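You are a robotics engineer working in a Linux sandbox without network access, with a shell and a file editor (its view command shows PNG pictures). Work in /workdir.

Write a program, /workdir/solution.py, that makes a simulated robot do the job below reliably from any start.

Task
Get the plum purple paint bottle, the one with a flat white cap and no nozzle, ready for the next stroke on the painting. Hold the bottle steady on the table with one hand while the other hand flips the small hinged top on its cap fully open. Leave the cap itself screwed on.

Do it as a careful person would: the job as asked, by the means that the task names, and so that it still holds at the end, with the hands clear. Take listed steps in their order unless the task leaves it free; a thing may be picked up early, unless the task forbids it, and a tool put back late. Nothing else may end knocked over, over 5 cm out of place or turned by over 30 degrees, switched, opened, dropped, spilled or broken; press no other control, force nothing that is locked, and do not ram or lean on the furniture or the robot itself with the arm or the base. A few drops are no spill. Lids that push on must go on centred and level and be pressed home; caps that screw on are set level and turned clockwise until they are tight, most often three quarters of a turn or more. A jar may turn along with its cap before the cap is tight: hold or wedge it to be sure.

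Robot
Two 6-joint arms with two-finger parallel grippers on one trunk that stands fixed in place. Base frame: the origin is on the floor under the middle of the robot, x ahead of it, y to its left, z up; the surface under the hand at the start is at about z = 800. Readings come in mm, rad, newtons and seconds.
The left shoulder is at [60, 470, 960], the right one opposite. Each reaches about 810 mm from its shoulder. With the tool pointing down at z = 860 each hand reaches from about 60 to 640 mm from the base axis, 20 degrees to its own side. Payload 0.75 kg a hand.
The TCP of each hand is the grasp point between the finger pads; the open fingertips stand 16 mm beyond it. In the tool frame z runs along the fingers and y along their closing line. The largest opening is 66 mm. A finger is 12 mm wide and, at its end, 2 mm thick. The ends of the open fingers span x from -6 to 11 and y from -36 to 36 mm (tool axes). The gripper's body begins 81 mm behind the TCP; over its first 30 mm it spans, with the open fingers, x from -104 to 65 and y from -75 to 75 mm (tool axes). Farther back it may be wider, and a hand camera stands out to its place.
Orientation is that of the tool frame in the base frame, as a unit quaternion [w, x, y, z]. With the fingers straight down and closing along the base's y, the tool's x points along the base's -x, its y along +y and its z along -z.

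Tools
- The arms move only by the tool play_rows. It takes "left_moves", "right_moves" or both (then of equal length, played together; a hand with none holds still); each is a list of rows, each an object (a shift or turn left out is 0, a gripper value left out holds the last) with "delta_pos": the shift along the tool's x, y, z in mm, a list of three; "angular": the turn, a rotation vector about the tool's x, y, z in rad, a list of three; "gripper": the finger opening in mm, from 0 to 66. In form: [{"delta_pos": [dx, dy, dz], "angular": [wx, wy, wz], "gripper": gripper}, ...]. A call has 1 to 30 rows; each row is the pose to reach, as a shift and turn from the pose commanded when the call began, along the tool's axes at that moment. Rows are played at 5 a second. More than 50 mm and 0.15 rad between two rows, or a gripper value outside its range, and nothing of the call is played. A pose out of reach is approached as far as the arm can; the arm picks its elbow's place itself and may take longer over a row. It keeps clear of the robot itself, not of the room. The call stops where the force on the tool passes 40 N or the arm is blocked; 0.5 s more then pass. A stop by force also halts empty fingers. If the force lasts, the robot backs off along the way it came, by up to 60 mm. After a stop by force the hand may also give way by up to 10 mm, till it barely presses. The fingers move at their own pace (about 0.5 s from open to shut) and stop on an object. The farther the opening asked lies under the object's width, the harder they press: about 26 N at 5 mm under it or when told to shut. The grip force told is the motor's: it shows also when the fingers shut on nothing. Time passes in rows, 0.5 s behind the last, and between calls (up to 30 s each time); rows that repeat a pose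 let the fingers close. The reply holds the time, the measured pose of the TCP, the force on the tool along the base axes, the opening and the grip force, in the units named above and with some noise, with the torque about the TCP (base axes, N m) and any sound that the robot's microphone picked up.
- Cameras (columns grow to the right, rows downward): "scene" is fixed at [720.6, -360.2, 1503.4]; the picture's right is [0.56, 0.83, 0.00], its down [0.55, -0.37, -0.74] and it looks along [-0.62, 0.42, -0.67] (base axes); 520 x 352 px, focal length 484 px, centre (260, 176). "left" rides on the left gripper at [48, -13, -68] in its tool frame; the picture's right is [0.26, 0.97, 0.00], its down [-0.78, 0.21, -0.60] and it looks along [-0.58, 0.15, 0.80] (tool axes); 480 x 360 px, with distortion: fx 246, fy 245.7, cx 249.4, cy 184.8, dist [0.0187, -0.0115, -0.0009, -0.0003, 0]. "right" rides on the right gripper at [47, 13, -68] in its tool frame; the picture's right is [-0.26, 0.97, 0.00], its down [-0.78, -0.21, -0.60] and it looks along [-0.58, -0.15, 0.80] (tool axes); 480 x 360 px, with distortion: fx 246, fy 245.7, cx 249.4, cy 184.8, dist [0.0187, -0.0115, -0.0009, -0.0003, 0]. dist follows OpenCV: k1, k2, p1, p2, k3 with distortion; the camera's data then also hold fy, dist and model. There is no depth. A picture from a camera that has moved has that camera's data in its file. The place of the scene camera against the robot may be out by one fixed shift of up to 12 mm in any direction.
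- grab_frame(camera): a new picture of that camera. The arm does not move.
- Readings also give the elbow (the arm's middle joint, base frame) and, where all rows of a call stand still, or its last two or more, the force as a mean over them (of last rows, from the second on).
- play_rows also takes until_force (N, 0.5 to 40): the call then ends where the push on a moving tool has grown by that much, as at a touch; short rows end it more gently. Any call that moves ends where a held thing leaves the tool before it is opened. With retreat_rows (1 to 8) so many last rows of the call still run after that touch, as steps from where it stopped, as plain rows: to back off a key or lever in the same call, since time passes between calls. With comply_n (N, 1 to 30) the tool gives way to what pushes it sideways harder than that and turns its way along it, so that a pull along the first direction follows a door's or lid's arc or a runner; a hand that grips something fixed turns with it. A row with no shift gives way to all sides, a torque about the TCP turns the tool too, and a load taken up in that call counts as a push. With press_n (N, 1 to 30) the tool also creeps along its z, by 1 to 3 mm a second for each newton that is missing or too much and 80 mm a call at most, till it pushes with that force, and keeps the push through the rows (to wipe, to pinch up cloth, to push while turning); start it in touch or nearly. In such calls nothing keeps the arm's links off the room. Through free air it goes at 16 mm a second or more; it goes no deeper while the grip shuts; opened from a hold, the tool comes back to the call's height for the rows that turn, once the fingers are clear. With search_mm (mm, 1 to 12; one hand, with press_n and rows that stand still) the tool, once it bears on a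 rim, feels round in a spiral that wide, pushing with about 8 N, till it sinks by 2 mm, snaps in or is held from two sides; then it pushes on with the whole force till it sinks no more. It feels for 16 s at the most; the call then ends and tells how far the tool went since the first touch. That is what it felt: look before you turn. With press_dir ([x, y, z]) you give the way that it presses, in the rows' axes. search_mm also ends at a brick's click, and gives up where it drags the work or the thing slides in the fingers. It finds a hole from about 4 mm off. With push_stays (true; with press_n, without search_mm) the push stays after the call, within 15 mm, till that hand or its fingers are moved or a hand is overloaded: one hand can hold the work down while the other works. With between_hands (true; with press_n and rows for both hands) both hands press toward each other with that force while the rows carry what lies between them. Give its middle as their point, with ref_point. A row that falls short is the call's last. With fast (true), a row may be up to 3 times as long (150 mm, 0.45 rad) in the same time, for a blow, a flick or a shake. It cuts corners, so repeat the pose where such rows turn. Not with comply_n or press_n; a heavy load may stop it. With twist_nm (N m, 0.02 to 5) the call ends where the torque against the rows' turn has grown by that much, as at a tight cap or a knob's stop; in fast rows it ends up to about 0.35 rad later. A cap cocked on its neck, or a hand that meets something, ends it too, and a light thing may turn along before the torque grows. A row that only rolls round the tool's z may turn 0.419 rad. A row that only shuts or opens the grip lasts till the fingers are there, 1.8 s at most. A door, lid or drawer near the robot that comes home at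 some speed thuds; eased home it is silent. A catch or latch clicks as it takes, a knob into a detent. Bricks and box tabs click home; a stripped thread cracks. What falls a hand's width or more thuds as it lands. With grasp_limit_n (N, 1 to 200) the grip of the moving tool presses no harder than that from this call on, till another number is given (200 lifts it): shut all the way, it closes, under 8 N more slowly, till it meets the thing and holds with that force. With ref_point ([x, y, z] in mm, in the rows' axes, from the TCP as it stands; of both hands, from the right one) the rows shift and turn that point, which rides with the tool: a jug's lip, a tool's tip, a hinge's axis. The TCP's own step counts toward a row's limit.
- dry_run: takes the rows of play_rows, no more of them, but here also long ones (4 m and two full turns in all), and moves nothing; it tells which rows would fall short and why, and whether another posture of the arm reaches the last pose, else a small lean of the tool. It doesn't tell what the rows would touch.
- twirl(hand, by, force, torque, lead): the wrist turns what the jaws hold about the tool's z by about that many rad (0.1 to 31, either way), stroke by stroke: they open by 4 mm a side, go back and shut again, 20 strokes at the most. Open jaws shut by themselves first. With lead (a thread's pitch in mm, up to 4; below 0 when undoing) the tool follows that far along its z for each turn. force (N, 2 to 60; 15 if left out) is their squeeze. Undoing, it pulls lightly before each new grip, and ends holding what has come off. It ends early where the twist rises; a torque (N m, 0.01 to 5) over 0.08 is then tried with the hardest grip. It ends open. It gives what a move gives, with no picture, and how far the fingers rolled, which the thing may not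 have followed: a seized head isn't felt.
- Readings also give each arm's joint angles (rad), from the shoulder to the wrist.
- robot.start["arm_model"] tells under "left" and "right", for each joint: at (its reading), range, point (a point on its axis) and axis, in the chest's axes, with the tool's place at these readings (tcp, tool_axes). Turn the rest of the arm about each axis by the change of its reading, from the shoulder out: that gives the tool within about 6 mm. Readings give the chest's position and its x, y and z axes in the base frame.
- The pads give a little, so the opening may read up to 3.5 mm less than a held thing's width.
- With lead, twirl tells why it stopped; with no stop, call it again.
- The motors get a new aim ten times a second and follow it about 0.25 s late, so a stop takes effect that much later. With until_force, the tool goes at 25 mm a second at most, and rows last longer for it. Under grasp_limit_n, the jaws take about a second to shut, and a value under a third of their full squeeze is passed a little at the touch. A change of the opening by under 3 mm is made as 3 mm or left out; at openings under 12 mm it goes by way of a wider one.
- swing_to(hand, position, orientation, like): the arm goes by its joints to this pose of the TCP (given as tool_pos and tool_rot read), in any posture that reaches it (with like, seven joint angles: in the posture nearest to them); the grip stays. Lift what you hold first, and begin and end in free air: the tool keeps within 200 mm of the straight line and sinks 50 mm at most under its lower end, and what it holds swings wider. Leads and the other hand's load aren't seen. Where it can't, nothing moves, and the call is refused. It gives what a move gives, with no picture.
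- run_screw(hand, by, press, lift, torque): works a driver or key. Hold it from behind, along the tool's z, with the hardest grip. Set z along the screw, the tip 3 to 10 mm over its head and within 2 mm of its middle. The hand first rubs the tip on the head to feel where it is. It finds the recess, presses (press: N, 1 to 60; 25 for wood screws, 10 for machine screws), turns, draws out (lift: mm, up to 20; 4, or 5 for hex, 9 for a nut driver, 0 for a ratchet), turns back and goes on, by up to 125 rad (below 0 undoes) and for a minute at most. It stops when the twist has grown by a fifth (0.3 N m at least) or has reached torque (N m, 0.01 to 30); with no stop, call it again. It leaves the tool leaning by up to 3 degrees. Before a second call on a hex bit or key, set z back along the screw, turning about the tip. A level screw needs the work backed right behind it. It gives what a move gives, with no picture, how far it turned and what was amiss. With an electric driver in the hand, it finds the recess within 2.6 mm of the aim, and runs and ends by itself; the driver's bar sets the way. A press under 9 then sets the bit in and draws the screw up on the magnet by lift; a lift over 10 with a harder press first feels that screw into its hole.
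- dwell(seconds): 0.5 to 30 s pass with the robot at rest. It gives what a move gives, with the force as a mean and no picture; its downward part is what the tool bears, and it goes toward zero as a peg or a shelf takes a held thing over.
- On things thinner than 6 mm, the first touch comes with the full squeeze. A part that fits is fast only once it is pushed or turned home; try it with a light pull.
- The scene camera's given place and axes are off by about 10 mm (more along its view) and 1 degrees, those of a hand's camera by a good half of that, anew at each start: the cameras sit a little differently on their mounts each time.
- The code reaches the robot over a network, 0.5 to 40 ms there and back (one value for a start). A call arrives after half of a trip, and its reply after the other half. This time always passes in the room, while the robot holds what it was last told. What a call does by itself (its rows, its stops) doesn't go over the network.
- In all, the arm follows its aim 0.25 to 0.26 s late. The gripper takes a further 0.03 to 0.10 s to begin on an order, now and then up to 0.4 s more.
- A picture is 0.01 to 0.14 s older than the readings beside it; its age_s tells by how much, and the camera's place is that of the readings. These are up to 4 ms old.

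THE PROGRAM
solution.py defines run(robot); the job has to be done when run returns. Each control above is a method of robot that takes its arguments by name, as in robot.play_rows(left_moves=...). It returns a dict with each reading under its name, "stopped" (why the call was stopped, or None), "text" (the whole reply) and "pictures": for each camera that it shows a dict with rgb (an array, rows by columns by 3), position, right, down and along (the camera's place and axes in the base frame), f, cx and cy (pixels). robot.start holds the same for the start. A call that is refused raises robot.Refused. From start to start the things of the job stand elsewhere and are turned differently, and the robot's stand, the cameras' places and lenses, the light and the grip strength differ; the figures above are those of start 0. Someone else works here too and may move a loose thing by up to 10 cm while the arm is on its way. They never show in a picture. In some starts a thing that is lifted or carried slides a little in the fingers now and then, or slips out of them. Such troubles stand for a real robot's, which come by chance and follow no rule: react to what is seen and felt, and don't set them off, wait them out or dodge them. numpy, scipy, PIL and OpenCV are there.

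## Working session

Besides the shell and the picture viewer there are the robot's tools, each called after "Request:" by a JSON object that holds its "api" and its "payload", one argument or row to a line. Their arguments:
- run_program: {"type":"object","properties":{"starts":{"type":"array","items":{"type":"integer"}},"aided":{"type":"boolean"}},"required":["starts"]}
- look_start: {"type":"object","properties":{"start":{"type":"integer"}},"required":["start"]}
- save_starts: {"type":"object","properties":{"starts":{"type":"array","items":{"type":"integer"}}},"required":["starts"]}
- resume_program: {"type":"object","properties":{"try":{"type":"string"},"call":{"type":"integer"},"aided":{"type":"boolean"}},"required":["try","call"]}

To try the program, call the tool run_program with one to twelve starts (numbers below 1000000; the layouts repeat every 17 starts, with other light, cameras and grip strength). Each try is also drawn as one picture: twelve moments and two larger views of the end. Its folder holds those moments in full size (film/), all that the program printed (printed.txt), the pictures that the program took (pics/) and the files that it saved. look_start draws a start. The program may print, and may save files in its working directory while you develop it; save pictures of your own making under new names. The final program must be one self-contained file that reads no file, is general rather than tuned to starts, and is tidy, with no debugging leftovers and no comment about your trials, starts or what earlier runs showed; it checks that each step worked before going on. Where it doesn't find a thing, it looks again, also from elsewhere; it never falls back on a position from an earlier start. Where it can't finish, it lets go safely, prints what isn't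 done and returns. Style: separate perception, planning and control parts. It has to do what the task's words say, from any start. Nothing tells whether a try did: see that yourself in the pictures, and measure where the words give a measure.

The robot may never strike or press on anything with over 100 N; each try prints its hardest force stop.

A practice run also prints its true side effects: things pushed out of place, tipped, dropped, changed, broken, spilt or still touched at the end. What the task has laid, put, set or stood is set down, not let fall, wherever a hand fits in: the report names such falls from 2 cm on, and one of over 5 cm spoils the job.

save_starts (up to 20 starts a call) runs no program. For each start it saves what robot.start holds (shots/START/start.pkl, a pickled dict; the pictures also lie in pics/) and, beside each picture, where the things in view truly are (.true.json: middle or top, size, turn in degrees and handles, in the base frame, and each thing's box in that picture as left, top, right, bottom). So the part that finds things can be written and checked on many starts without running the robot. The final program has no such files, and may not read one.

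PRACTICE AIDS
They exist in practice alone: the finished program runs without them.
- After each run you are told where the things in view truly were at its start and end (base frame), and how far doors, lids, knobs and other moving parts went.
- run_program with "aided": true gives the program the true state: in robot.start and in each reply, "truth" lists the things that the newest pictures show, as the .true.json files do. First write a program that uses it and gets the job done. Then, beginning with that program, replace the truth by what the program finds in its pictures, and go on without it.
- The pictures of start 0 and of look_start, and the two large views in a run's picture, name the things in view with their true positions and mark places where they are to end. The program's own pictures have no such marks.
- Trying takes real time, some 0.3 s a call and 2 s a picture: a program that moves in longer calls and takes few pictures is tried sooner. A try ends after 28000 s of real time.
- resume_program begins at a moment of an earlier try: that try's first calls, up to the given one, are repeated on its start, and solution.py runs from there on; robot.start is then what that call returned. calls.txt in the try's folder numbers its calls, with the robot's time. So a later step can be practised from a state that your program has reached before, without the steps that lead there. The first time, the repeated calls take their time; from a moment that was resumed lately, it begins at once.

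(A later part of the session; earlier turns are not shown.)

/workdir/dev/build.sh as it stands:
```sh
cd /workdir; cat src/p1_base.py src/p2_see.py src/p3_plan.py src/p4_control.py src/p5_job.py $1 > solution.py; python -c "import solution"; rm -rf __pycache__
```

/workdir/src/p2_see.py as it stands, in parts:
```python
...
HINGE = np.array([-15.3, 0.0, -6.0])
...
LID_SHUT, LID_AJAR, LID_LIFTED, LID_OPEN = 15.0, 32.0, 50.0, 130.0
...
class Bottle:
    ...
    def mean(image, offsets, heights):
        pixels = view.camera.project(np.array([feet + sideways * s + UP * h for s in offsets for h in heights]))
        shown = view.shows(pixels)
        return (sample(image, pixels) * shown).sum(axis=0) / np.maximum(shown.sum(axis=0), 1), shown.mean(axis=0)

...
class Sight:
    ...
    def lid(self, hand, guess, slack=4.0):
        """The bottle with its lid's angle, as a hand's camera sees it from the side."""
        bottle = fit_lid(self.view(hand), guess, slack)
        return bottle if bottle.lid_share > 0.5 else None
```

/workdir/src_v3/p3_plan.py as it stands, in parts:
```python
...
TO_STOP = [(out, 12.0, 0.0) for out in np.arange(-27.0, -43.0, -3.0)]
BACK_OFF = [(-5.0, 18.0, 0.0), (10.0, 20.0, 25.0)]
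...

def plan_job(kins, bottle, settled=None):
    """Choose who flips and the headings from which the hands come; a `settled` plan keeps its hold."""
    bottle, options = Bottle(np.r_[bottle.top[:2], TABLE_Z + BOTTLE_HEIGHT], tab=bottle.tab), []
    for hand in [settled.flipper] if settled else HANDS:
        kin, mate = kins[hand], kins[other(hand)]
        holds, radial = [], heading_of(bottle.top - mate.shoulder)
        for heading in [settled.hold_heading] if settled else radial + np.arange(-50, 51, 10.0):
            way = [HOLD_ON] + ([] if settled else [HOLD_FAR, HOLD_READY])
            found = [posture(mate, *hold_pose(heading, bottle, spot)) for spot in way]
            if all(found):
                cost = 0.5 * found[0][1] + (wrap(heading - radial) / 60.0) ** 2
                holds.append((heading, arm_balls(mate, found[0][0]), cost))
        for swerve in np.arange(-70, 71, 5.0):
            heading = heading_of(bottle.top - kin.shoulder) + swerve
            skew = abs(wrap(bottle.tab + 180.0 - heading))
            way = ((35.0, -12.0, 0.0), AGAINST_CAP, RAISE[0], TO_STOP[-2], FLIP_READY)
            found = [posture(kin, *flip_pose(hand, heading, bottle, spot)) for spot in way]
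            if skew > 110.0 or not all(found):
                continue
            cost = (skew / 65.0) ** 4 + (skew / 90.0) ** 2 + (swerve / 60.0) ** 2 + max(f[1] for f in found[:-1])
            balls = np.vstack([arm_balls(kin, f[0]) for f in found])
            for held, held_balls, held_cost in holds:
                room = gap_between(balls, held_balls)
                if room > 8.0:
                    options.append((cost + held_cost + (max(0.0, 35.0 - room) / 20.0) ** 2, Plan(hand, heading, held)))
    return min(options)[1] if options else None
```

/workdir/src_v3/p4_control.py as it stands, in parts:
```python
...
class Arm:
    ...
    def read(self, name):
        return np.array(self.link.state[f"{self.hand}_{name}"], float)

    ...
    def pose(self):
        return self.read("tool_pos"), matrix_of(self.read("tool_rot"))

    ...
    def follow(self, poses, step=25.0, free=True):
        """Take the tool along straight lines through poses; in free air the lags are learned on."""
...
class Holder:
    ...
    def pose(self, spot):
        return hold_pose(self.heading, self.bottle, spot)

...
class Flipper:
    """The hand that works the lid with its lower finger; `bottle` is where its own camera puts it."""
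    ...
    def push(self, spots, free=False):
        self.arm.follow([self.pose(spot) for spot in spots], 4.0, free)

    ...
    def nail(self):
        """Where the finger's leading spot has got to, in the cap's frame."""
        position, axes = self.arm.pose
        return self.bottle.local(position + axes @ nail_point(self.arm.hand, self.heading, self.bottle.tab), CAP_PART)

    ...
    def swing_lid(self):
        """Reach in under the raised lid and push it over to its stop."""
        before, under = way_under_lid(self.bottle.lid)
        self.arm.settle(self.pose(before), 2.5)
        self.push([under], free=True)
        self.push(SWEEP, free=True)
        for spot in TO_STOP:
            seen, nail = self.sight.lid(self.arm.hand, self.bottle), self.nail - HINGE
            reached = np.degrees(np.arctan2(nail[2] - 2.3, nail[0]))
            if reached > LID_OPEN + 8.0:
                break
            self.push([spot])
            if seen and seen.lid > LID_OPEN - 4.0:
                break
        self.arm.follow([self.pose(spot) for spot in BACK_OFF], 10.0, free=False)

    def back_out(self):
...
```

```bash
cd /workdir && for s in 204 207 5001 123457 5003 123459 209 213; do echo "=== $s"; sed -n '/swing_lid/,/clear_away/p' runs/020_start$s/notes.txt | grep -v calibrate | grep "push\|TRUE\|fit_lid" | sed -e 's/B(\[[^]]*\] ax\[[^]]*\]//' | cut -c1-150; done
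```

```text
=== 204
38 push (-3.00 11.36 0.00) nail [-4.7  1.6 13.2] 0.0s
39 push (-24.00 12.00 0.00) nail [-25.8   0.2  10.8] 0.0s
40    TRUE lid 123.40 ((436.00 -69.00 880.00) -141.00 0) ((436.00 -70.00 957.00) -141.00)
40 fit_lid  tab -141 lid 127 c0.96 b0.20 l0.97) 0.8s
41 push (-27.00 12.00 0.00) nail [-26.1   0.5  10.6] 0.0s
43    TRUE lid 126.10 ((436.00 -69.00 880.00) -141.00 0) ((436.00 -70.00 957.00) -141.00)
43 fit_lid  tab -141 lid 122 c0.91 b0.53 l0.94) 1.0s
45 push (-3.00 12.00 0.00) nail [-2.6 -1.7 11.3] 0.0s
46 push (-24.00 12.00 0.00) nail [-23.2   0.   12.3] 0.0s
47    TRUE lid 126.10 ((436.00 -70.00 880.00) -141.00 0) ((436.00 -70.00 957.00) -141.00)
47 fit_lid  tab -141 lid 130 c0.96 b0.24 l0.97) 0.8s
48 push (-27.00 12.00 0.00) nail [-25.7   0.8  10.4] 0.0s
50    TRUE lid 127.20 ((436.00 -70.00 880.00) -141.00 0) ((436.00 -70.00 957.00) -141.00)
50 fit_lid  tab -141 lid 130 c0.89 b0.51 l0.94) 0.7s
=== 207
39 push (-3.00 7.17 0.00) nail [-2.7 -1.7  7.5] 0.0s
40 push (-24.00 12.00 0.00) nail [-23.3  -0.5  11.8] 0.0s
41    TRUE lid 117.10 ((459.00 -114.00 880.00) -167.00 0) ((459.00 -115.00 957.00) -167.00)
41 fit_lid  tab -166 lid 112 c0.54 b0.32 l0.47) 0.7s
42 push (-27.00 12.00 0.00) nail [-26.8  -0.3  12.5] 0.0s
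43    TRUE lid 125.00 ((459.00 -114.00 880.00) -167.00 0) ((459.00 -115.00 957.00) -167.00)
43 fit_lid  tab -167 lid 134 c0.53 b0.28 l0.48) 0.8s
44 push (-30.00 12.00 0.00) nail [-29.9   0.1  12.3] 0.0s
45    TRUE lid 130.00 ((459.00 -114.00 880.00) -166.00 1) ((460.00 -114.00 957.00) -166.00)
45 fit_lid  tab -167 lid 132 c0.56 b0.24 l0.51) 0.8s
46 push (-33.00 12.00 0.00) nail [-32.5  -0.9  12.8] 0.0s
48    TRUE lid 130.00 ((459.00 -114.00 880.00) -166.00 0) ((460.00 -115.00 957.00) -166.00)
48 fit_lid  tab -167 lid 132 c0.81 b0.70 l0.77) 0.8s
=== 5001
39 push (-3.00 10.46 0.00) nail [-2.4  0.1  9.4] 0.0s
40 push (-24.00 12.00 0.00) nail [-23.3  -0.4  11.3] 0.0s
41    TRUE lid 118.50 ((457.00 -114.00 880.00) -167.00 0) ((457.00 -114.00 956.00) -167.00)
41 fit_lid  tab -167 lid 119 c0.72 b0.58 l0.69) 0.9s
42 push (-27.00 12.00 0.00) nail [-26.8  -0.4  12.2] 0.0s
43    TRUE lid 126.70 ((457.00 -114.00 880.00) -167.00 0) ((457.00 -114.00 956.00) -167.00)
43 fit_lid  tab -167 lid 127 c0.71 b0.48 l0.69) 1.0s
44 push (-30.00 12.00 0.00) nail [-29.5  -1.   12.7] 0.0s
46    TRUE lid 130.00 ((457.00 -114.00 880.00) -167.00 0) ((457.00 -114.00 956.00) -167.00)
46 fit_lid  tab -167 lid 128 c0.91 b0.62 l0.86) 1.0s
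=== 123457
38 push (-3.00 10.53 0.00) nail [-3.5 -1.  11.7] 0.0s
39 push (-24.00 12.00 0.00) nail [-24.6  -1.9  12.2] 0.0s
40    TRUE lid 122.80 ((460.00 -112.00 880.00) -166.00 0) ((460.00 -112.00 956.00) -166.00)
40 fit_lid  tab -166 lid 120 c0.73 b0.36 l0.72) 0.8s
41 push (-27.00 12.00 0.00) nail [-26.6  -0.2  11.5] 0.0s
42    TRUE lid 129.60 ((460.00 -112.00 880.00) -166.00 0) ((460.00 -112.00 956.00) -166.00)
42 fit_lid  tab -166 lid 127 c0.77 b0.32 l0.80) 0.8s
43 push (-30.00 12.00 0.00) nail [-29.   -0.7  12. ] 0.0s
45    TRUE lid 130.00 ((460.00 -112.00 880.00) -166.00 0) ((460.00 -112.00 956.00) -166.00)
45 fit_lid  tab -166 lid 128 c0.95 b0.62 l0.91) 1.0s
=== 5003
40 push (-3.00 9.30 0.00) nail [-3.4  0.3  9.9] 0.0s
41 push (-24.00 12.00 0.00) nail [-24.    0.3  12.7] 0.0s
42    TRUE lid 115.90 ((459.00 75.00 880.00) -113.00 0) ((460.00 75.00 957.00) -113.00)
42 fit_lid  tab -113 lid 118 c0.81 b0.24 l0.78) 0.9s
43 push (-27.00 12.00 0.00) nail [-27.3   0.4  11.9] 0.0s
44    TRUE lid 124.20 ((459.00 75.00 880.00) -113.00 0) ((460.00 75.00 957.00) -113.00)
44 fit_lid  tab -113 lid 125 c0.82 b0.28 l0.79) 0.9s
45 push (-30.00 12.00 0.00) nail [-30.6  -0.4  12.3] 0.0s
46    TRUE lid 129.80 ((459.00 75.00 880.00) -113.00 0) ((460.00 75.00 957.00) -113.00)
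46 fit_lid  tab -113 lid 130 c0.81 b0.20 l0.81) 0.9s
47 push (-33.00 12.00 0.00) nail [-33.5   0.4  13.4] 0.0s
49    TRUE lid 130.00 ((460.00 75.00 880.00) -113.00 0) ((460.00 75.00 957.00) -113.00)
49 fit_lid  tab -114 lid 128 c0.90 b0.69 l0.84) 0.8s
=== 123459
38 push (-3.00 10.69 0.00) nail [-2.9  0.8 10.2] 0.0s
39 push (-24.00 12.00 0.00) nail [-24.2  -0.5  11.5] 0.0s
40    TRUE lid 121.00 ((460.00 73.00 880.00) -113.00 0) ((460.00 73.00 956.00) -113.00)
40 fit_lid  tab -113 lid 118 c0.73 b0.32 l0.66) 0.9s
41 push (-27.00 12.00 0.00) nail [-26.7   0.   11.5] 0.0s
42    TRUE lid 127.50 ((460.00 73.00 880.00) -113.00 0) ((460.00 73.00 956.00) -113.00)
42 fit_lid  tab -112 lid 120 c0.77 b0.24 l0.69) 0.9s
43 push (-30.00 12.00 0.00) nail [-29.6   0.2  12. ] 0.0s
44    TRUE lid 130.00 ((461.00 74.00 880.00) -113.00 0) ((461.00 74.00 957.00) -113.00)
44 fit_lid  tab -113 lid 128 c0.76 b0.20 l0.68) 0.9s
45 push (-33.00 12.00 0.00) nail [-32.4   0.9  12.1] 0.0s
47    TRUE lid 130.00 ((461.00 74.00 880.00) -113.00 0) ((461.00 74.00 957.00) -113.00)
47 fit_lid  tab -115 lid 126 c0.83 b0.63 l0.76) 0.9s
=== 209
39 push (-3.00 11.10 0.00) nail [-3.3  0.1 11.3] 0.0s
40 push (-24.00 12.00 0.00) nail [-23.5  -0.4  12.6] 0.0s
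41    TRUE lid 118.80 ((459.00 73.00 880.00) -113.00 0) ((459.00 73.00 956.00) -113.00)
41 fit_lid  tab -114 lid 119 c0.86 b0.16 l0.86) 0.9s
42 push (-27.00 12.00 0.00) nail [-27.   -0.4  12.1] 0.0s
43    TRUE lid 128.30 ((459.00 73.00 880.00) -113.00 0) ((459.00 73.00 956.00) -113.00)
43 fit_lid  tab -114 lid 129 c0.88 b0.20 l0.91) 0.9s
44 push (-30.00 12.00 0.00) nail [-29.9   0.4  13.2] 0.0s
46    TRUE lid 130.00 ((459.00 73.00 880.00) -113.00 0) ((460.00 73.00 957.00) -113.00)
46 fit_lid  tab -115 lid 128 c0.88 b0.69 l0.83) 0.9s
=== 213
38 push (-3.00 9.49 0.00) nail [-2.6 -0.4  9.3] 0.0s
39 push (-24.00 12.00 0.00) nail [-23.7   0.2  12.1] 0.0s
40    TRUE lid 115.60 ((562.00 20.00 880.00) -219.00 0) ((562.00 20.00 956.00) -219.00)
40 fit_lid  tab 136 lid 115 c0.84 b0.40 l0.82) 0.7s
41 push (-27.00 12.00 0.00) nail [-26.7  -0.3  11.8] 0.0s
42    TRUE lid 123.30 ((562.00 20.00 880.00) -219.00 0) ((562.00 20.00 956.00) -219.00)
42 fit_lid  tab 136 lid 124 c0.93 b0.32 l0.93) 0.9s
43 push (-30.00 12.00 0.00) nail [-29.2  -0.7  12.6] 0.0s
44    TRUE lid 126.50 ((562.00 20.00 880.00) -219.00 0) ((562.00 20.00 956.00) -219.00)
44 fit_lid  tab 136 lid 126 c0.93 b0.32 l0.96) 0.8s
45 push (-33.00 12.00 0.00) nail [-32.7  -0.5  12.6] 0.0s
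46    TRUE lid 130.00 ((562.00 20.00 880.00) -219.00 0) ((563.00 20.00 957.00) -219.00)
46 fit_lid  tab 136 lid 130 c0.90 b0.28 l0.96) 0.9s
47 push (-36.00 12.00 0.00) nail [-36.   -0.2  12.7] 0.0s
49    TRUE lid 130.00 ((562.00 20.00 880.00) -219.00 0) ((562.00 20.00 957.00) -219.00)
49 fit_lid  tab 137 lid 128 c0.81 b0.60 l0.69) 1.0s
```

```bash
cd /workdir && cat > dev/stop.py <<'EOF'
import glob,re,sys,numpy as np
R=[];O=[]
for d in sorted(sum([glob.glob(p) for p in sys.argv[1:]],[])):
    try: L=open(d+'/notes.txt').read().split('\n')
    except FileNotFoundError: continue
    on=False;nail=None;true=None;first=None;last=None
    for l in L:
        if 'swing_lid' in l: on=True;nail=None
        if 'measure_lid' in l:
            if on and nail is not None: last=nail
            on=False
        if on and ' push ' in l: nail=np.array(re.findall(r'nail \[([^\]]*)\]',l)[0].split(),float);true=None
        if on and 'TRUE lid' in l and 'None' not in l.split('TRUE lid')[1][:6]: true=float(l.split('TRUE lid')[1].split()[0])
        if on and 'fit_lid' in l and true is not None and nail is not None:
            seen=float(re.findall(r'lid (-?\d+)',l)[0]);sh=float(re.findall(r' l(\d\.\d+)',l)[0])
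            R.append((true,seen,sh,np.degrees(np.arctan2(nail[2]+3.7,nail[0]+15.3)),d))
A=np.array([r[:4] for r in R]);m=(A[:,0]>110)&(A[:,0]<129.9)
print(len(A),m.sum())
for n,e in (('seen',(A[:,1]-A[:,0])[m&(A[:,2]>.5)]),('reached',(A[:,3]-A[:,0])[m])): print(n,e.mean().round(1),e.std().round(1),np.percentile(e,[0,2,10,50,90,98,100]).round(1))
print('corr',np.corrcoef((A[:,1]-A[:,0])[m&(A[:,2]>.5)],(A[:,3]-A[:,0])[m&(A[:,2]>.5)])[0,1])
print('largest reached short of stop');[print(r) for r in sorted([r for r in R if r[0]<129.9],key=lambda r:-r[3])[:12]]
print('largest reached at stop');[print(r) for r in sorted([r for r in R if r[0]>=129.9],key=lambda r:-r[3])[:8]]
EOF
python dev/stop.py 'runs/01[0-9]*' 'runs/020*'; ls runs | sed 's/_.*//' | uniq -c | tr '\n' ' '
```

```text
83 65
seen -0.3 1.8 [-7.5 -3.  -2.5 -0.3  1.4  3.5  3.9]
reached -0.4 3.8 [-12.6  -9.6  -5.8  -0.    3.7   5.9   7.3]
corr -0.037064969578022654
largest reached short of stop
(128.8, 126.0, 0.7, np.float64(136.10881212775993), 'runs/013_start13')
(129.3, 130.0, 0.98, np.float64(133.86930904876203), 'runs/016_start145')
(129.8, 130.0, 0.81, np.float64(133.71883830535793), 'runs/020_start5003')
(126.5, 126.0, 0.96, np.float64(130.45624234853284), 'runs/020_start213')
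(126.9, 128.0, 0.93, np.float64(129.10777238268088), 'runs/013_start5')
(129.3, 129.0, 1.0, np.float64(128.29016319224309), 'runs/013_start0')
(121.6, 120.0, 0.72, np.float64(128.07655108518946), 'runs/013_start13')
(128.4, 127.0, 0.96, np.float64(128.05720496157286), 'runs/016_start138')
(128.9, 128.0, 0.99, np.float64(127.5868042912507), 'runs/016_start136')
(128.5, 127.0, 0.98, np.float64(127.56859202882748), 'runs/012_start26')
(124.2, 125.0, 0.79, np.float64(127.56859202882748), 'runs/020_start5003')
(124.9, 123.0, 0.91, np.float64(127.3371311581613), 'runs/012_start12')
largest reached at stop
(130.0, 130.0, 0.96, np.float64(136.86952488703844), 'runs/020_start213')
(130.0, 129.0, 0.97, np.float64(135.0), 'runs/013_start26')
(130.0, 127.0, 0.89, np.float64(134.61803379527097), 'runs/016_start146')
(130.0, 130.0, 0.97, np.float64(132.7974018382342), 'runs/012_start12')
(130.0, 128.0, 0.74, np.float64(132.69403327600497), 'runs/012_start13')
(130.0, 128.0, 0.82, np.float64(132.57524295596204), 'runs/013_start1')
(130.0, 129.0, 0.82, np.float64(132.51044707800085), 'runs/016_start141')
(130.0, 132.0, 0.51, np.float64(132.38045120460532), 'runs/020_start207')
      1 002       1 003       1 004       6 005       1 006       2 007       1 008       9 009      10 010       4 011       8 012       8 013      12 014      12 015      12 016      12 017      12 018      12 019       8 020 
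```

```bash
cd /workdir && python - <<'EOF'
p='src/p4_control.py'
s=open(p).read()
old=s[s.index('        for spot in TO_STOP:'):s.index('        self.arm.follow([self.pose(spot) for spot in BACK_OFF]')]
new='''        for spot in TO_STOP:
            seen, reached = self.sight.lid(self.arm.hand, self.bottle), lid_angle_at(self.nail)
            if reached > LID_OPEN + 8.0:
                break
            angle = min(seen.lid, reached + 4.0) if seen else 0.0
            if angle > LID_OPEN - 4.0:
                self.push(way_to_stop(self.nail, angle))
                break
            self.push([spot])
'''
s=s.replace(old,new)
open(p,'w').write(s)
p='src/p3_plan.py'
s=open(p).read()
s=s.replace('''def plan_job(''','''def lid_angle_at(nail):
    """The angle of a lid that rests against the finger's leading spot (given in the cap's frame)."""
    out, _, height = nail - HINGE
    return np.degrees(np.arctan2(height - 2.3, out))


def way_to_stop(nail, angle):
    """From where the finger bears on a nearly open lid to a little beyond the lid's stop."""
    return [(nail[0] - 0.4 * (LID_OPEN + 9.0 - angle), *TO_STOP[0][1:])]


def plan_job(''')
open(p,'w').write(s)
EOF
cat dev/dbg.py > dev/over.py; cat >> dev/over.py <<'EOF'
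def way_to_stop(nail, angle):
    return [(nail[0] - 0.4 * (LID_OPEN + 9.0 - angle) - 8.0, *TO_STOP[0][1:])]
_p=Flipper.push
def _pp(self,spots,free=False):
    _p(self,spots,free)
    if spots[-1][0]<-33: self.sight.lid(self.arm.hand,self.bottle)
Flipper.push=_pp
EOF
sh dev/build.sh dev/over.py
```

```text
(no output)
```

Request:
{"api": "run_program", "payload": {
  "starts": [204,207,208,211,215],
  "aided": true
}}

```text
start 204: the program ran to its end; ended at 76 s after 58 calls; force stops 0; side effects: none; picture: runs/021_start204/film.png
truly, at the start (base frame, mm): plum paint bottle middle [435.0, -69.0, 880.0], turned -51.0 degrees; plum flip top middle [435.0, -69.0, 967.0], turned to -0.0 degrees (shut 0.0, open 130.0); plum bottle cap middle [435.0, -69.0, 956.0], turned -51.0 degrees
truly, at the end (base frame, mm): plum paint bottle middle [436.0, -70.0, 880.0], turned -51.0 degrees; plum flip top middle [457.0, -53.0, 975.0], turned to 130.0 degrees (shut 0.0, open 130.0); plum bottle cap middle [436.0, -70.0, 956.0], turned -51.0 degrees; sky blue cup lid middle [631.0, 284.0, 894.0], turned -90.0 degrees
truly, parts that move: plum flip top turns from 0 (shut) to 130 (open) degrees: -0 at the start, -0 to 130 on the way, 130 at the end
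Done: the bottle stands free with its hinged top open at about 128 degrees.

start 207: the program ran to its end; ended at 80 s after 59 calls; force stops 0; side effects: none; picture: runs/021_start207/film.png
truly, at the start (base frame, mm): plum paint bottle middle [457.0, -113.0, 880.0], turned -77.0 degrees; plum flip top middle [457.0, -113.0, 967.0], turned to -0.0 degrees (shut 0.0, open 130.0); plum bottle cap middle [457.0, -113.0, 956.0], turned -77.0 degrees
truly, at the end (base frame, mm): plum paint bottle middle [460.0, -113.0, 880.0], turned -76.0 degrees; plum flip top middle [487.0, -106.0, 975.0], turned to 130.0 degrees (shut 0.0, open 130.0); plum bottle cap middle [460.0, -113.0, 956.0], turned -76.0 degrees; sky blue cup lid middle [581.0, 384.0, 894.0], turned -90.0 degrees
truly, parts that move: plum flip top turns from 0 (shut) to 130 (open) degrees: -0 at the start, -0 to 130 on the way, 130 at the end
Done: the bottle stands free with its hinged top open at about 131 degrees.

start 208: the program ran to its end; ended at 88 s after 69 calls; force stops 0; side effects: none; picture: runs/021_start208/film.png
truly, at the start (base frame, mm): plum paint bottle middle [408.0, -25.0, 880.0], turned 82.0 degrees; plum flip top middle [408.0, -25.0, 967.0], turned to -0.0 degrees (shut 0.0, open 130.0); plum bottle cap middle [408.0, -25.0, 956.0], turned 82.0 degrees
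truly, at the end (base frame, mm): plum paint bottle middle [408.0, -26.0, 880.0], turned 82.0 degrees; plum flip top middle [381.0, -22.0, 975.0], turned to 130.0 degrees (shut 0.0, open 130.0); plum bottle cap middle [408.0, -26.0, 956.0], turned 82.0 degrees
truly, parts that move: plum flip top turns from 0 (shut) to 130 (open) degrees: -0 at the start, -0 to 130 on the way, 130 at the end
Done: the bottle stands free with its hinged top open at about 130 degrees.

start 211: the program ran to its end; ended at 77 s after 60 calls; force stops 0; side effects: none; picture: runs/021_start211/film.png
truly, at the start (base frame, mm): plum paint bottle middle [510.0, 17.0, 880.0], turned 114.0 degrees; plum flip top middle [510.0, 17.0, 967.0], turned to -0.0 degrees (shut 0.0, open 130.0); plum bottle cap middle [510.0, 17.0, 956.0], turned 114.0 degrees
truly, at the end (base frame, mm): plum paint bottle middle [511.0, 17.0, 880.0], turned 112.0 degrees; plum flip top middle [485.0, 7.0, 975.0], turned to 130.0 degrees (shut 0.0, open 130.0); plum bottle cap middle [511.0, 17.0, 956.0], turned 112.0 degrees
truly, parts that move: plum flip top turns from 0 (shut) to 130 (open) degrees: -0 at the start, -0 to 130 on the way, 130 at the end; teal nozzle tip turns from 0 (shut) to 130 (open) degrees: -0 at the start, -0 to -0 on the way, -0 at the end; mint flip top turns from 0 (shut) to 130 (open) degrees: -0 at the start, -0 to -0 on the way, -0 at the end
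Done: the bottle stands free with its hinged top open at about 131 degrees.

start 215: the program ran to its end; ended at 80 s after 59 calls; force stops 0; side effects: none; picture: runs/021_start215/film.png
truly, at the start (base frame, mm): plum paint bottle middle [326.0, -19.0, 880.0], turned -13.0 degrees; plum flip top middle [326.0, -19.0, 967.0], turned to -0.0 degrees (shut 0.0, open 130.0); plum bottle cap middle [326.0, -19.0, 956.0], turned -13.0 degrees
truly, at the end (base frame, mm): plum paint bottle middle [326.0, -20.0, 880.0], turned -13.0 degrees; plum flip top middle [332.0, 6.0, 975.0], turned to 130.0 degrees (shut 0.0, open 130.0); plum bottle cap middle [326.0, -20.0, 956.0], turned -13.0 degrees; sky blue cup lid middle [581.0, 384.0, 894.0], turned -90.0 degrees; sky blue paint cup middle [581.0, 384.0, 847.0], turned -90.0 degrees
truly, parts that move: plum flip top turns from 0 (shut) to 130 (open) degrees: -0 at the start, -0 to 130 on the way, 130 at the end
Done: the bottle stands free with its hinged top open at about 129 degrees.
```

```bash
cd /workdir && python dev/sum.py 'runs/021*'; for s in 204 207 211 215; do echo "=== $s"; sed -n '/swing_lid/,/clear_away/p' runs/021_start$s/notes.txt | grep -v calibrate | grep "push\|TRUE\|fit_lid" | sed -e 's/B(\[[^]]*\] ax\[[^]]*\]//' | cut -c1-150 | tail -7; done; echo; sed -n '/Flipper come_near/,/clear_away/p' runs/021_start208/notes.txt | grep -v calibrate | cut -c1-190
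```

```text
021_start204 r sk-18 grip1 capmove8 tilt2 end130 tabs -144/0.25 -142/0.33 -142/0.40 |L 14,-12 11,5 1,20 <57 .88> |S <127 .94> <133 .95> <128 .96>
021_start207 r sk-19 grip1 capmove8 tilt2 end130 tabs -168/0.24 -166/0.26 -166/0.45 |L 15,-12 13,2 3,17 <50 .49> <49 .50> |S <112 .46> <124 .45> <132 .56> <133 .57> <131 .75>
021_start208 r sk50 grip1 capmove4 tilt1 end130 tabs -6/0.39 -6/0.30 -6/0.31 |L 16,-11 16,-0 12,5 3,15 <54 .90> |S <125 .95> <121 .69> <121 .74> <120 .68> <121 .77> <121 .73> <119 .71> <119 .71> <116 .54> <130 .83>
021_start211 l sk-60 grip0 capmove1 tilt0 end130 tabs 24/0.41 22/0.44 20/0.50 |L 17,-13 17,-4 10,4 3,15 <58 .80> |S <119 .94> <129 .95> <132 .94> <131 .86>
021_start215 r sk-3 grip1 capmove9 tilt4 end130 tabs -104/0.08 -100/0.35 -102/0.38 -100/0.55 |L 15,-11 15,-9 10,8 2,17 <53 .84> |S <121 .76> <130 .65> <96 .25> <129 .75>
=== 204
44    TRUE lid 123.50 ((436.00 -70.00 880.00) -141.00 0) ((436.00 -70.00 956.00) -141.00)
44 fit_lid  tab -141 lid 127 c0.93 b0.24 l0.94) 0.8s
45 push (-38.67 12.00 0.00) nail [-38.3   0.1  13. ] 0.0s
46    TRUE lid 130.00 ((438.00 -69.00 881.00) -140.00 2) ((441.00 -67.00 957.00) -140.00)
46 fit_lid  tab -141 lid 133 c0.88 b0.11 l0.95) 0.9s
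48    TRUE lid 130.00 ((436.00 -70.00 880.00) -141.00 0) ((437.00 -70.00 957.00) -141.00)
48 fit_lid  tab -142 lid 128 c0.91 b0.72 l0.96) 1.0s
=== 207
45    TRUE lid 130.00 ((459.00 -114.00 880.00) -167.00 0) ((459.00 -114.00 957.00) -166.00)
45 fit_lid  tab -166 lid 132 c0.60 b0.28 l0.56) 0.8s
46 push (-40.78 12.00 0.00) nail [-38.7  -3.4  12.4] 0.0s
47    TRUE lid 130.00 ((463.00 -112.00 881.00) -166.00 2) ((465.00 -110.00 957.00) -166.00)
47 fit_lid  tab -166 lid 133 c0.59 b0.24 l0.57) 0.9s
49    TRUE lid 130.00 ((460.00 -113.00 880.00) -166.00 0) ((461.00 -113.00 957.00) -166.00)
49 fit_lid  tab -167 lid 131 c0.83 b0.69 l0.75) 1.0s
=== 211
46    TRUE lid 128.30 ((511.00 17.00 880.00) 22.00 0) ((511.00 17.00 956.00) 22.00)
46 fit_lid  tab 24 lid 129 c0.95 b0.89 l0.95) 0.8s
47 push (-39.08 12.00 0.00) nail [-30.9   1.9  14.9] 0.0s
48    TRUE lid 130.00 ((511.00 17.00 880.00) 22.00 0) ((510.00 17.00 957.00) 22.00)
48 fit_lid  tab 24 lid 132 c0.94 b0.87 l0.94) 0.9s
50    TRUE lid 130.00 ((511.00 17.00 880.00) 22.00 0) ((511.00 17.00 956.00) 22.00)
50 fit_lid  tab 24 lid 131 c0.83 b0.83 l0.86) 1.0s
=== 215
45    TRUE lid 130.00 ((327.00 -20.00 880.00) -103.00 1) ((327.00 -19.00 957.00) -103.00)
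45 fit_lid  tab -100 lid 130 c0.69 b0.20 l0.65) 0.8s
46 push (-38.73 12.00 0.00) nail [-36.5   6.5  13.5] 0.0s
47    TRUE lid 130.00 ((330.00 -17.00 881.00) -102.00 4) ((333.00 -14.00 957.00) -102.00)
47 fit_lid  tab -96 lid 96 c0.30 b0.28 l0.25) 1.0s
49    TRUE lid 130.00 ((327.00 -19.00 881.00) -103.00 2) ((328.00 -17.00 957.00) -103.00)
49 fit_lid  tab -102 lid 129 c0.69 b0.69 l0.75) 0.9s

26 == Flipper come_near t 
27 follow r [ 467.7  -66.2 1011.3] err [ 0.1  0.3 -2. ] F (2.20 0.90 5.30) gap 66.00 0.10 lag [ 2 -4  0  1  7 -2 -4] 0.0s
28    TRUE lid -0.00 ((409.00 -26.00 880.00) -8.00 0) ((409.00 -26.00 956.00) -8.00)
28 fit_bottle B([412.  -17.1 966.3] ax[-2.  -1.1] tab -6 lid 0 c0.84 b0.71 l0.94) 0.7s
28 == Flipper lift_tab t 
29 follow r [452.  -33.8 988.6] err [-0.5  0.1 -2.4] F (2.50 1.00 4.40) gap 66.00 0.00 lag [ 2 -7  0  0 10 -4 -4] 0.0s
30    TRUE lid -0.00 ((409.00 -26.00 880.00) -8.00 0) ((409.00 -26.00 956.00) -8.00)
30 fit_bottle B([409.7 -16.9 965.8] ax[-2.2 -0.8] tab -6 lid 0 c0.79 b0.66 l0.90) 0.6s
31 follow r [442.8 -22.4 983.6] err [ 0.  -0.4 -7. ] F (26.80 14.50 -4.00) gap 66.00 0.00 lag [  2 -54   0  -3  12  -3  -5] 0.0s
32 follow r [443.3 -21.3 989.3] err [ 0.5  0.7 -1.3] F (3.00 0.70 -7.00) gap 66.00 0.10 lag [  2 -54   0 -12   9  -3  -6] 0.0s
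33    TRUE lid -0.00 ((409.00 -26.00 880.00) -8.00 0) ((409.00 -26.00 956.00) -8.00)
33 fit_bottle B([409.4 -18.  966.4] ax[-2.  -1.3] tab -6 lid 0 c0.67 b0.59 l0.83) 0.5s
34 follow r [435.3 -22.1 991.5] err [ 1.9 -0.1 -0.2] F (26.10 14.10 -4.40) gap 66.00 0.10 lag [  4 -52   0   0   7   2   3] 0.0s
34 push (14.00 -11.00 0.00) nail [ 16.1   0.4 -11.3] 0.0s
35 follow r [ 434.7  -22.9 1002.3] err [ 1.7 -0.6 -1.4] F (7.60 5.00 -7.50) gap 66.00 0.10 lag [  5 -56   0  -9  11   4   7] 0.0s
35 push (14.00 1.00 0.00) nail [15.8 -0.4 -0.5] 0.0s
36 follow r [ 430.9  -22.9 1007.6] err [ 0.5 -0.8 -1. ] F (24.60 13.80 -3.30) gap 66.00 0.10 lag [  4 -55   0   2   7   1   6] 0.0s
36 push (11.50 6.00 0.00) nail [12.  -0.7  5. ] 0.0s
37 follow r [ 422.1  -21.2 1017. ] err [ 0.5  0.3 -1.3] F (23.60 13.70 -2.60) gap 66.00 0.10 lag [  2 -56   0   6   9  -5  -2] 0.0s
37 push (3.00 16.00 0.00) nail [ 3.4  0.1 14.7] 0.0s
38 follow r [ 437.8  -23.2 1014.6] err [ 0.1 -0.2  2.8] F (-18.20 -9.80 0.50) gap 66.00 0.10 lag [ -2  -4   0 -16   5   5  -2] 0.0s
38 == Flipper measure_lid t 
39    TRUE lid 54.30 ((409.00 -26.00 880.00) -8.00 0) ((409.00 -26.00 956.00) -8.00)
39 fit_lid B([410.5 -18.  966.6] ax[-1.9 -1.4] tab -9 lid 54 c0.75 b0.79 l0.90) 0.7s
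39 == Flipper swing_lid t 
40 follow r [ 438.6  -23.1 1014.8] err [-0.1 -0.   0.8] F (-22.00 -11.60 -0.20) gap 66.00 0.00 lag [ -2  -4   0 -20   3   7   5] 0.0s
41 follow r [ 417.2  -20.8 1013.6] err [ 0.4 -0.   0.2] F (23.00 12.40 -3.20) gap 66.00 0.00 lag [  3 -51   0   0   6  -3  -5] 0.0s
41 push (-3.00 10.98 0.00) nail [-2.6  0.1 11.2] 0.0s
42 follow r [ 395.7  -18.7 1012.5] err [-0.2 -0.1 -1.3] F (21.20 12.10 -3.00) gap 66.00 0.10 lag [  3 -52   0  -1   5  -4  -3] 0.0s
42 push (-24.00 12.00 0.00) nail [-24.3  -0.2  10.8] 0.0s
43    TRUE lid 126.80 ((409.00 -26.00 880.00) -8.00 0) ((409.00 -26.00 956.00) -8.00)
43 fit_lid B([409.3 -20.2 968.8] ax[-3.1 -0.4] tab -9 lid 125 c0.95 b0.41 l0.95) 0.9s
44 follow r [ 393.3  -18.6 1013.5] err [ 0.4 -0.3 -0.2] F (21.30 12.00 -2.80) gap 66.00 0.00 lag [  3 -50   0  -1   4  -3   4] 0.0s
44 push (-27.00 12.00 0.00) nail [-26.5  -0.3  11.8] 0.0s
45    TRUE lid 130.00 ((409.00 -26.00 880.00) -8.00 0) ((409.00 -26.00 956.00) -8.00)
45 fit_lid B([408.7 -24.3 971.2] ax[-4.4 -2.5] tab -6 lid 121 c0.69 b0.58 l0.69) 0.8s
46 follow r [ 391.7  -19.1 1014.7] err [ 1.7 -1.2  1.1] F (20.90 12.20 -1.80) gap 66.00 0.10 lag [  6 -49   0   4   7  -3  -1] 0.0s
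46 push (-30.00 12.00 0.00) nail [-28.   -1.1  13.1] 0.0s
47    TRUE lid 130.00 ((409.00 -26.00 880.00) -8.00 0) ((409.00 -26.00 956.00) -8.00)
47 fit_lid B([408.2 -24.1 970.9] ax[-4.6 -2.1] tab -6 lid 121 c0.74 b0.59 l0.74) 1.0s
48 follow r [ 390.3  -18.9 1015.9] err [ 3.3 -1.3  2.4] F (21.50 11.60 -2.60) gap 66.00 0.20 lag [  7 -46   0   4  11   2  -6] 0.0s
48 push (-33.00 12.00 0.00) nail [-29.1  -0.7  14.2] 0.0s
49    TRUE lid 130.00 ((409.00 -26.00 880.00) -8.00 0) ((408.00 -26.00 957.00) -8.00)
49 fit_lid B([407.5 -24.  970.3] ax[-5.2 -2. ] tab -7 lid 120 c0.68 b0.58 l0.68) 1.0s
50 follow r [ 387.1  -19.9 1017.9] err [ 3.1 -2.6  4.5] F (22.00 11.30 -0.50) gap 65.80 0.00 lag [ 10 -40   0  -5   3   5   8] 0.0s
50 push (-36.00 12.00 0.00) nail [-32.   -1.6  16.3] 0.0s
51    TRUE lid 130.00 ((408.00 -26.00 880.00) -8.00 0) ((408.00 -26.00 957.00) -8.00)
51 fit_lid B([406.6 -24.2 970.3] ax[-5.4 -2.5] tab -8 lid 121 c0.77 b0.63 l0.77) 0.9s
52    TRUE lid 130.00 ((408.00 -26.00 880.00) -8.00 0) ((408.00 -26.00 957.00) -8.00)
52 fit_lid B([406.6 -24.2 970.2] ax[-5.4 -2.6] tab -8 lid 121 c0.73 b0.63 l0.73) 1.0s
53 follow r [ 386.7  -19.8 1017.5] err [ 5.7 -2.8  4.2] F (6.50 -0.20 8.00) gap 65.50 0.00 lag [14 -5  0  8 -3  3  2] 0.0s
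53 push (-39.00 12.00 0.00) nail [-32.9  -1.6  16.1] 0.0s
54    TRUE lid 130.00 ((408.00 -26.00 880.00) -8.00 1) ((407.00 -27.00 957.00) -8.00)
54 fit_lid B([405.4 -24.1 969.9] ax[-6.2 -1.4] tab -6 lid 119 c0.71 b0.55 l0.71) 0.9s
55    TRUE lid 130.00 ((408.00 -26.00 880.00) -8.00 1) ((407.00 -27.00 957.00) -8.00)
55 fit_lid B([405.5 -24.4 970.1] ax[-5.9 -1.4] tab -7 lid 119 c0.71 b0.57 l0.71) 1.0s
56 follow r [ 384.1  -20.7 1018.6] err [ 6.1 -4.   5.4] F (21.30 8.20 -0.50) gap 65.80 0.00 lag [ 15 -40   0   0   1   0   5] 0.0s
56 push (-42.00 12.00 0.00) nail [-35.1  -2.8  17.2] 0.0s
57    TRUE lid 130.00 ((407.00 -27.00 881.00) -9.00 1) ((406.00 -27.00 957.00) -9.00)
57 fit_lid B([405.4 -17.8 968.3] ax[-5.7  4.5] tab 5 lid 116 c0.54 b0.73 l0.54) 1.1s
58 follow r [ 443.   -43.3 1023. ] err [0.2 0.2 0.2] F (-21.30 -9.20 0.20) gap 66.00 0.00 lag [ -3  -3   0 -21   1  11   8] 0.0s
58 == Flipper measure_lid t 
59    TRUE lid 130.00 ((408.00 -26.00 880.00) -8.00 0) ((408.00 -26.00 957.00) -8.00)
59 fit_lid B([411.1 -18.7 967.2] ax[-2.1 -1.7] tab -11 lid 130 c0.70 b0.69 l0.83) 0.9s
59 == Job clear_away t 70.70
```

```bash
cd /workdir && sed -i 's/LID_OPEN + 9.0 - angle/LID_OPEN + 10.0 - angle/' src/p3_plan.py && sh dev/build.sh && cp solution.py final_v2.py && grep -c "" solution.py && grep -n "LID_OPEN + 10" solution.py; grep -n "pickle\|truth" solution.py
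```

```text
1292
799:    return [(nail[0] - 0.4 * (LID_OPEN + 10.0 - angle), *TO_STOP[0][1:])]
```

Request:
{"api": "run_program", "payload": {
  "starts": [216,217,218,219,220,221,222,223,224,225,226,227]
}}

```text
start 216: the program ran to its end; ended at 78 s after 55 calls; force stops 0; side effects: none; picture: runs/022_start216/film.png
truly, at the start (base frame, mm): plum paint bottle middle [438.0, 38.0, 880.0], turned -122.0 degrees; plum flip top middle [438.0, 38.0, 967.0], turned to -0.0 degrees (shut 0.0, open 130.0); plum bottle cap middle [438.0, 38.0, 956.0], turned -122.0 degrees
truly, at the end (base frame, mm): plum paint bottle middle [440.0, 38.0, 880.0], turned -122.0 degrees; plum flip top middle [463.0, 23.0, 975.0], turned to 130.0 degrees (shut 0.0, open 130.0); plum bottle cap middle [440.0, 38.0, 956.0], turned -122.0 degrees
truly, parts that move: plum flip top turns from 0 (shut) to 130 (open) degrees: -0 at the start, -0 to 130 on the way, 130 at the end
Done: the bottle stands free with its hinged top open at about 128 degrees.

start 217: the program ran to its end; ended at 85 s after 63 calls; force stops 0; side effects: none; picture: runs/022_start217/film.png
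truly, at the start (base frame, mm): plum paint bottle middle [414.0, -93.0, 880.0], turned 118.0 degrees; plum flip top middle [414.0, -93.0, 967.0], turned to -0.0 degrees (shut 0.0, open 130.0); plum bottle cap middle [414.0, -93.0, 956.0], turned 118.0 degrees
truly, at the end (base frame, mm): plum paint bottle middle [414.0, -93.0, 880.0], turned 118.0 degrees; plum flip top middle [390.0, -106.0, 975.0], turned to 130.0 degrees (shut 0.0, open 130.0); plum bottle cap middle [414.0, -93.0, 956.0], turned 118.0 degrees; sky blue cup lid middle [631.0, 334.0, 894.0], turned -90.0 degrees
truly, parts that move: plum flip top turns from 0 (shut) to 130 (open) degrees: -0 at the start, -0 to 130 on the way, 130 at the end
Done: the bottle stands free with its hinged top open at about 131 degrees.

start 218: the program ran to its end; ended at 93 s after 72 calls; force stops 0; side effects: none; picture: runs/022_start218/film.png
truly, at the start (base frame, mm): plum paint bottle middle [358.0, -127.0, 880.0], turned -95.0 degrees; plum flip top middle [358.0, -127.0, 967.0], turned to -0.0 degrees (shut 0.0, open 130.0); plum bottle cap middle [358.0, -127.0, 956.0], turned -95.0 degrees
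truly, at the end (base frame, mm): plum paint bottle middle [360.0, -126.0, 880.0], turned -95.0 degrees; plum flip top middle [387.0, -129.0, 975.0], turned to 130.0 degrees (shut 0.0, open 130.0); plum bottle cap middle [360.0, -126.0, 956.0], turned -95.0 degrees; sky blue cup lid middle [581.0, 334.0, 894.0], turned -90.0 degrees; sky blue paint cup middle [581.0, 334.0, 847.0], turned -90.0 degrees
truly, parts that move: plum flip top turns from 0 (shut) to 130 (open) degrees: -0 at the start, -0 to 130 on the way, 130 at the end
Done: the bottle stands free with its hinged top open at about 125 degrees.

start 219: the program ran to its end; ended at 77 s after 54 calls; force stops 0; side effects: none; picture: runs/022_start219/film.png
truly, at the start (base frame, mm): plum paint bottle middle [444.0, -74.0, 880.0], turned -86.0 degrees; plum flip top middle [444.0, -74.0, 967.0], turned to -0.0 degrees (shut 0.0, open 130.0); plum bottle cap middle [444.0, -74.0, 956.0], turned -86.0 degrees
truly, at the end (base frame, mm): plum paint bottle middle [446.0, -74.0, 880.0], turned -85.0 degrees; plum flip top middle [474.0, -72.0, 975.0], turned to 130.0 degrees (shut 0.0, open 130.0); plum bottle cap middle [446.0, -74.0, 956.0], turned -85.0 degrees
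truly, parts that move: plum flip top turns from 0 (shut) to 130 (open) degrees: -0 at the start, -0 to 130 on the way, 130 at the end
Done: the bottle stands free with its hinged top open at about 129 degrees.

start 220: the program ran to its end; ended at 77 s after 57 calls; force stops 0; side effects: none; picture: runs/022_start220/film.png
truly, at the start (base frame, mm): plum paint bottle middle [428.0, -26.0, 880.0], turned -19.0 degrees; plum flip top middle [428.0, -26.0, 967.0], turned to -0.0 degrees (shut 0.0, open 130.0); plum bottle cap middle [428.0, -26.0, 956.0], turned -19.0 degrees
truly, at the end (base frame, mm): plum paint bottle middle [429.0, -26.0, 880.0], turned -20.0 degrees; plum flip top middle [438.0, 0.0, 975.0], turned to 130.0 degrees (shut 0.0, open 130.0); plum bottle cap middle [429.0, -26.0, 956.0], turned -20.0 degrees; sky blue cup lid middle [581.0, 384.0, 894.0], turned -90.0 degrees
truly, parts that move: plum flip top turns from 0 (shut) to 130 (open) degrees: -0 at the start, -0 to 130 on the way, 130 at the end
Done: the bottle stands free with its hinged top open at about 127 degrees.

start 221: the program ran to its end; ended at 76 s after 52 calls; force stops 0; side effects: none; picture: runs/022_start221/film.png
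truly, at the start (base frame, mm): plum paint bottle middle [435.0, -69.0, 880.0], turned -51.0 degrees; plum flip top middle [435.0, -69.0, 967.0], turned to -0.0 degrees (shut 0.0, open 130.0); plum bottle cap middle [435.0, -69.0, 956.0], turned -51.0 degrees
truly, at the end (base frame, mm): plum paint bottle middle [436.0, -70.0, 880.0], turned -51.0 degrees; plum flip top middle [458.0, -52.0, 975.0], turned to 130.0 degrees (shut 0.0, open 130.0); plum bottle cap middle [436.0, -70.0, 956.0], turned -51.0 degrees; sky blue cup lid middle [631.0, 284.0, 894.0], turned -90.0 degrees
truly, parts that move: plum flip top turns from 0 (shut) to 130 (open) degrees: -0 at the start, -0 to 130 on the way, 130 at the end
Done: the bottle stands free with its hinged top open at about 128 degrees.

start 222: the program ran to its end; ended at 82 s after 58 calls; force stops 0; side effects: none; picture: runs/022_start222/film.png
truly, at the start (base frame, mm): plum paint bottle middle [529.0, -114.0, 880.0], turned 122.0 degrees; plum flip top middle [529.0, -114.0, 967.0], turned to -0.0 degrees (shut 0.0, open 130.0); plum bottle cap middle [529.0, -114.0, 956.0], turned 122.0 degrees
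truly, at the end (base frame, mm): plum paint bottle middle [531.0, -113.0, 880.0], turned 121.0 degrees; plum flip top middle [507.0, -128.0, 975.0], turned to 130.0 degrees (shut 0.0, open 130.0); plum bottle cap middle [531.0, -113.0, 956.0], turned 121.0 degrees; sky blue cup lid middle [631.0, 284.0, 894.0], turned -90.0 degrees
truly, parts that move: plum flip top turns from 0 (shut) to 130 (open) degrees: -0 at the start, -0 to 130 on the way, 130 at the end
Done: the bottle stands free with its hinged top open at about 131 degrees.

start 223: the program ran to its end; ended at 82 s after 57 calls; force stops 0; side effects: none; picture: runs/022_start223/film.png
truly, at the start (base frame, mm): plum paint bottle middle [378.0, -60.0, 880.0], turned 100.0 degrees; plum flip top middle [378.0, -60.0, 967.0], turned to -0.0 degrees (shut 0.0, open 130.0); plum bottle cap middle [378.0, -60.0, 956.0], turned 100.0 degrees
truly, at the end (base frame, mm): plum paint bottle middle [380.0, -59.0, 880.0], turned 100.0 degrees; plum flip top middle [353.0, -63.0, 975.0], turned to 130.0 degrees (shut 0.0, open 130.0); plum bottle cap middle [380.0, -59.0, 956.0], turned 100.0 degrees
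truly, parts that move: plum flip top turns from 0 (shut) to 130 (open) degrees: -0 at the start, -0 to 130 on the way, 130 at the end
Done: the bottle stands free with its hinged top open at about 131 degrees.

start 224: the program ran to its end; ended at 76 s after 55 calls; force stops 0; side effects: none; picture: runs/022_start224/film.png
truly, at the start (base frame, mm): plum paint bottle middle [457.0, -113.0, 880.0], turned -77.0 degrees; plum flip top middle [457.0, -113.0, 967.0], turned to -0.0 degrees (shut 0.0, open 130.0); plum bottle cap middle [457.0, -113.0, 956.0], turned -77.0 degrees; sky blue cup lid middle [581.0, 384.0, 894.0], turned -90.0 degrees; aqua cup lid middle [623.0, 463.0, 886.0], turned 10.0 degrees; sky blue paint cup middle [581.0, 384.0, 847.0], turned -90.0 degrees; mint flip top middle [697.0, 476.0, 969.0], turned to -0.0 degrees (shut 0.0, open 130.0); mint bottle cap middle [697.0, 476.0, 957.0], turned -70.0 degrees; aqua paint cup middle [623.0, 463.0, 843.0], turned 10.0 degrees; viridian cup lid middle [669.0, 382.0, 898.0], turned -50.0 degrees; teal nozzle tip middle [730.0, 411.0, 990.0], turned to -0.0 degrees (shut 0.0, open 130.0); teal nozzle cap middle [734.0, 422.0, 972.0], turned 158.0 degrees; mint paint bottle middle [697.0, 476.0, 881.0], turned -70.0 degrees; viridian paint cup middle [669.0, 381.0, 849.0], turned -50.0 degrees; teal squeeze bottle middle [734.0, 422.0, 879.0], turned 158.0 degrees; blue nozzle tip middle [797.0, 393.0, 980.0], turned -90.0 degrees
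truly, at the end (base frame, mm): plum paint bottle middle [459.0, -113.0, 880.0], turned -77.0 degrees; plum flip top middle [486.0, -107.0, 975.0], turned to 130.0 degrees (shut 0.0, open 130.0); plum bottle cap middle [459.0, -113.0, 956.0], turned -77.0 degrees; sky blue cup lid middle [581.0, 384.0, 894.0], turned -90.0 degrees
truly, parts that move: plum flip top turns from 0 (shut) to 130 (open) degrees: -0 at the start, -0 to 130 on the way, 130 at the end; mint flip top turns from 0 (shut) to 130 (open) degrees: -0 at the start, -0 to -0 on the way, -0 at the end; teal nozzle tip turns from 0 (shut) to 130 (open) degrees: -0 at the start, -0 to -0 on the way, -0 at the end
Done: the bottle stands free with its hinged top open at about 127 degrees.

start 225: the program ran to its end; ended at 78 s after 56 calls; force stops 0; side effects: none; picture: runs/022_start225/film.png
truly, at the start (base frame, mm): plum paint bottle middle [408.0, -25.0, 880.0], turned 82.0 degrees; plum flip top middle [408.0, -25.0, 967.0], turned to -0.0 degrees (shut 0.0, open 130.0); plum bottle cap middle [408.0, -25.0, 956.0], turned 82.0 degrees
truly, at the end (base frame, mm): plum paint bottle middle [408.0, -25.0, 880.0], turned 82.0 degrees; plum flip top middle [381.0, -21.0, 975.0], turned to 130.0 degrees (shut 0.0, open 130.0); plum bottle cap middle [408.0, -25.0, 956.0], turned 82.0 degrees
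truly, parts that move: plum flip top turns from 0 (shut) to 130 (open) degrees: -0 at the start, -0 to 130 on the way, 130 at the end
Done: the bottle stands free with its hinged top open at about 129 degrees.

start 226: the program ran to its end; ended at 79 s after 55 calls; force stops 0; side effects: none; picture: runs/022_start226/film.png
truly, at the start (base frame, mm): plum paint bottle middle [459.0, 74.0, 880.0], turned -23.0 degrees; plum flip top middle [459.0, 74.0, 967.0], turned to -0.0 degrees (shut 0.0, open 130.0); plum bottle cap middle [459.0, 74.0, 956.0], turned -23.0 degrees; sky blue cup lid middle [631.0, 384.0, 894.0], turned -90.0 degrees
truly, at the end (base frame, mm): plum paint bottle middle [460.0, 73.0, 880.0], turned -23.0 degrees; plum flip top middle [470.0, 99.0, 975.0], turned to 130.0 degrees (shut 0.0, open 130.0); plum bottle cap middle [460.0, 73.0, 956.0], turned -23.0 degrees
truly, parts that move: plum flip top turns from 0 (shut) to 130 (open) degrees: -0 at the start, -0 to 130 on the way, 130 at the end; teal nozzle tip turns from 0 (shut) to 130 (open) degrees: -0 at the start, -0 to -0 on the way, -0 at the end
Done: the bottle stands free with its hinged top open at about 128 degrees.

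start 227: the program ran to its end; ended at 96 s after 75 calls; force stops 1, the hardest at 40 N; side effects: none; picture: runs/022_start227/film.png
truly, at the start (base frame, mm): plum paint bottle middle [478.0, 5.0, 880.0], turned 70.0 degrees; plum flip top middle [478.0, 5.0, 967.0], turned to -0.0 degrees (shut 0.0, open 130.0); plum bottle cap middle [478.0, 5.0, 956.0], turned 70.0 degrees
truly, at the end (base frame, mm): plum paint bottle middle [480.0, 3.0, 880.0], turned 69.0 degrees; plum flip top middle [454.0, 12.0, 975.0], turned to 130.0 degrees (shut 0.0, open 130.0); plum bottle cap middle [480.0, 3.0, 956.0], turned 69.0 degrees
truly, parts that move: plum flip top turns from 0 (shut) to 130 (open) degrees: -0 at the start, -0 to 130 on the way, 130 at the end; teal nozzle tip turns from 0 (shut) to 130 (open) degrees: -0 at the start, -0 to -0 on the way, -0 at the end; mint flip top turns from 0 (shut) to 130 (open) degrees: -0 at the start, -0 to -0 on the way, -0 at the end
Setback: the right arm was stopped: stopped in row 6 (right hand): the force on the tool passed its limit at 40 N (the readings are from after the stop); the commanded pose is now the measured one.
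Done: the bottle stands free with its hinged top open at about 131 degrees.
```

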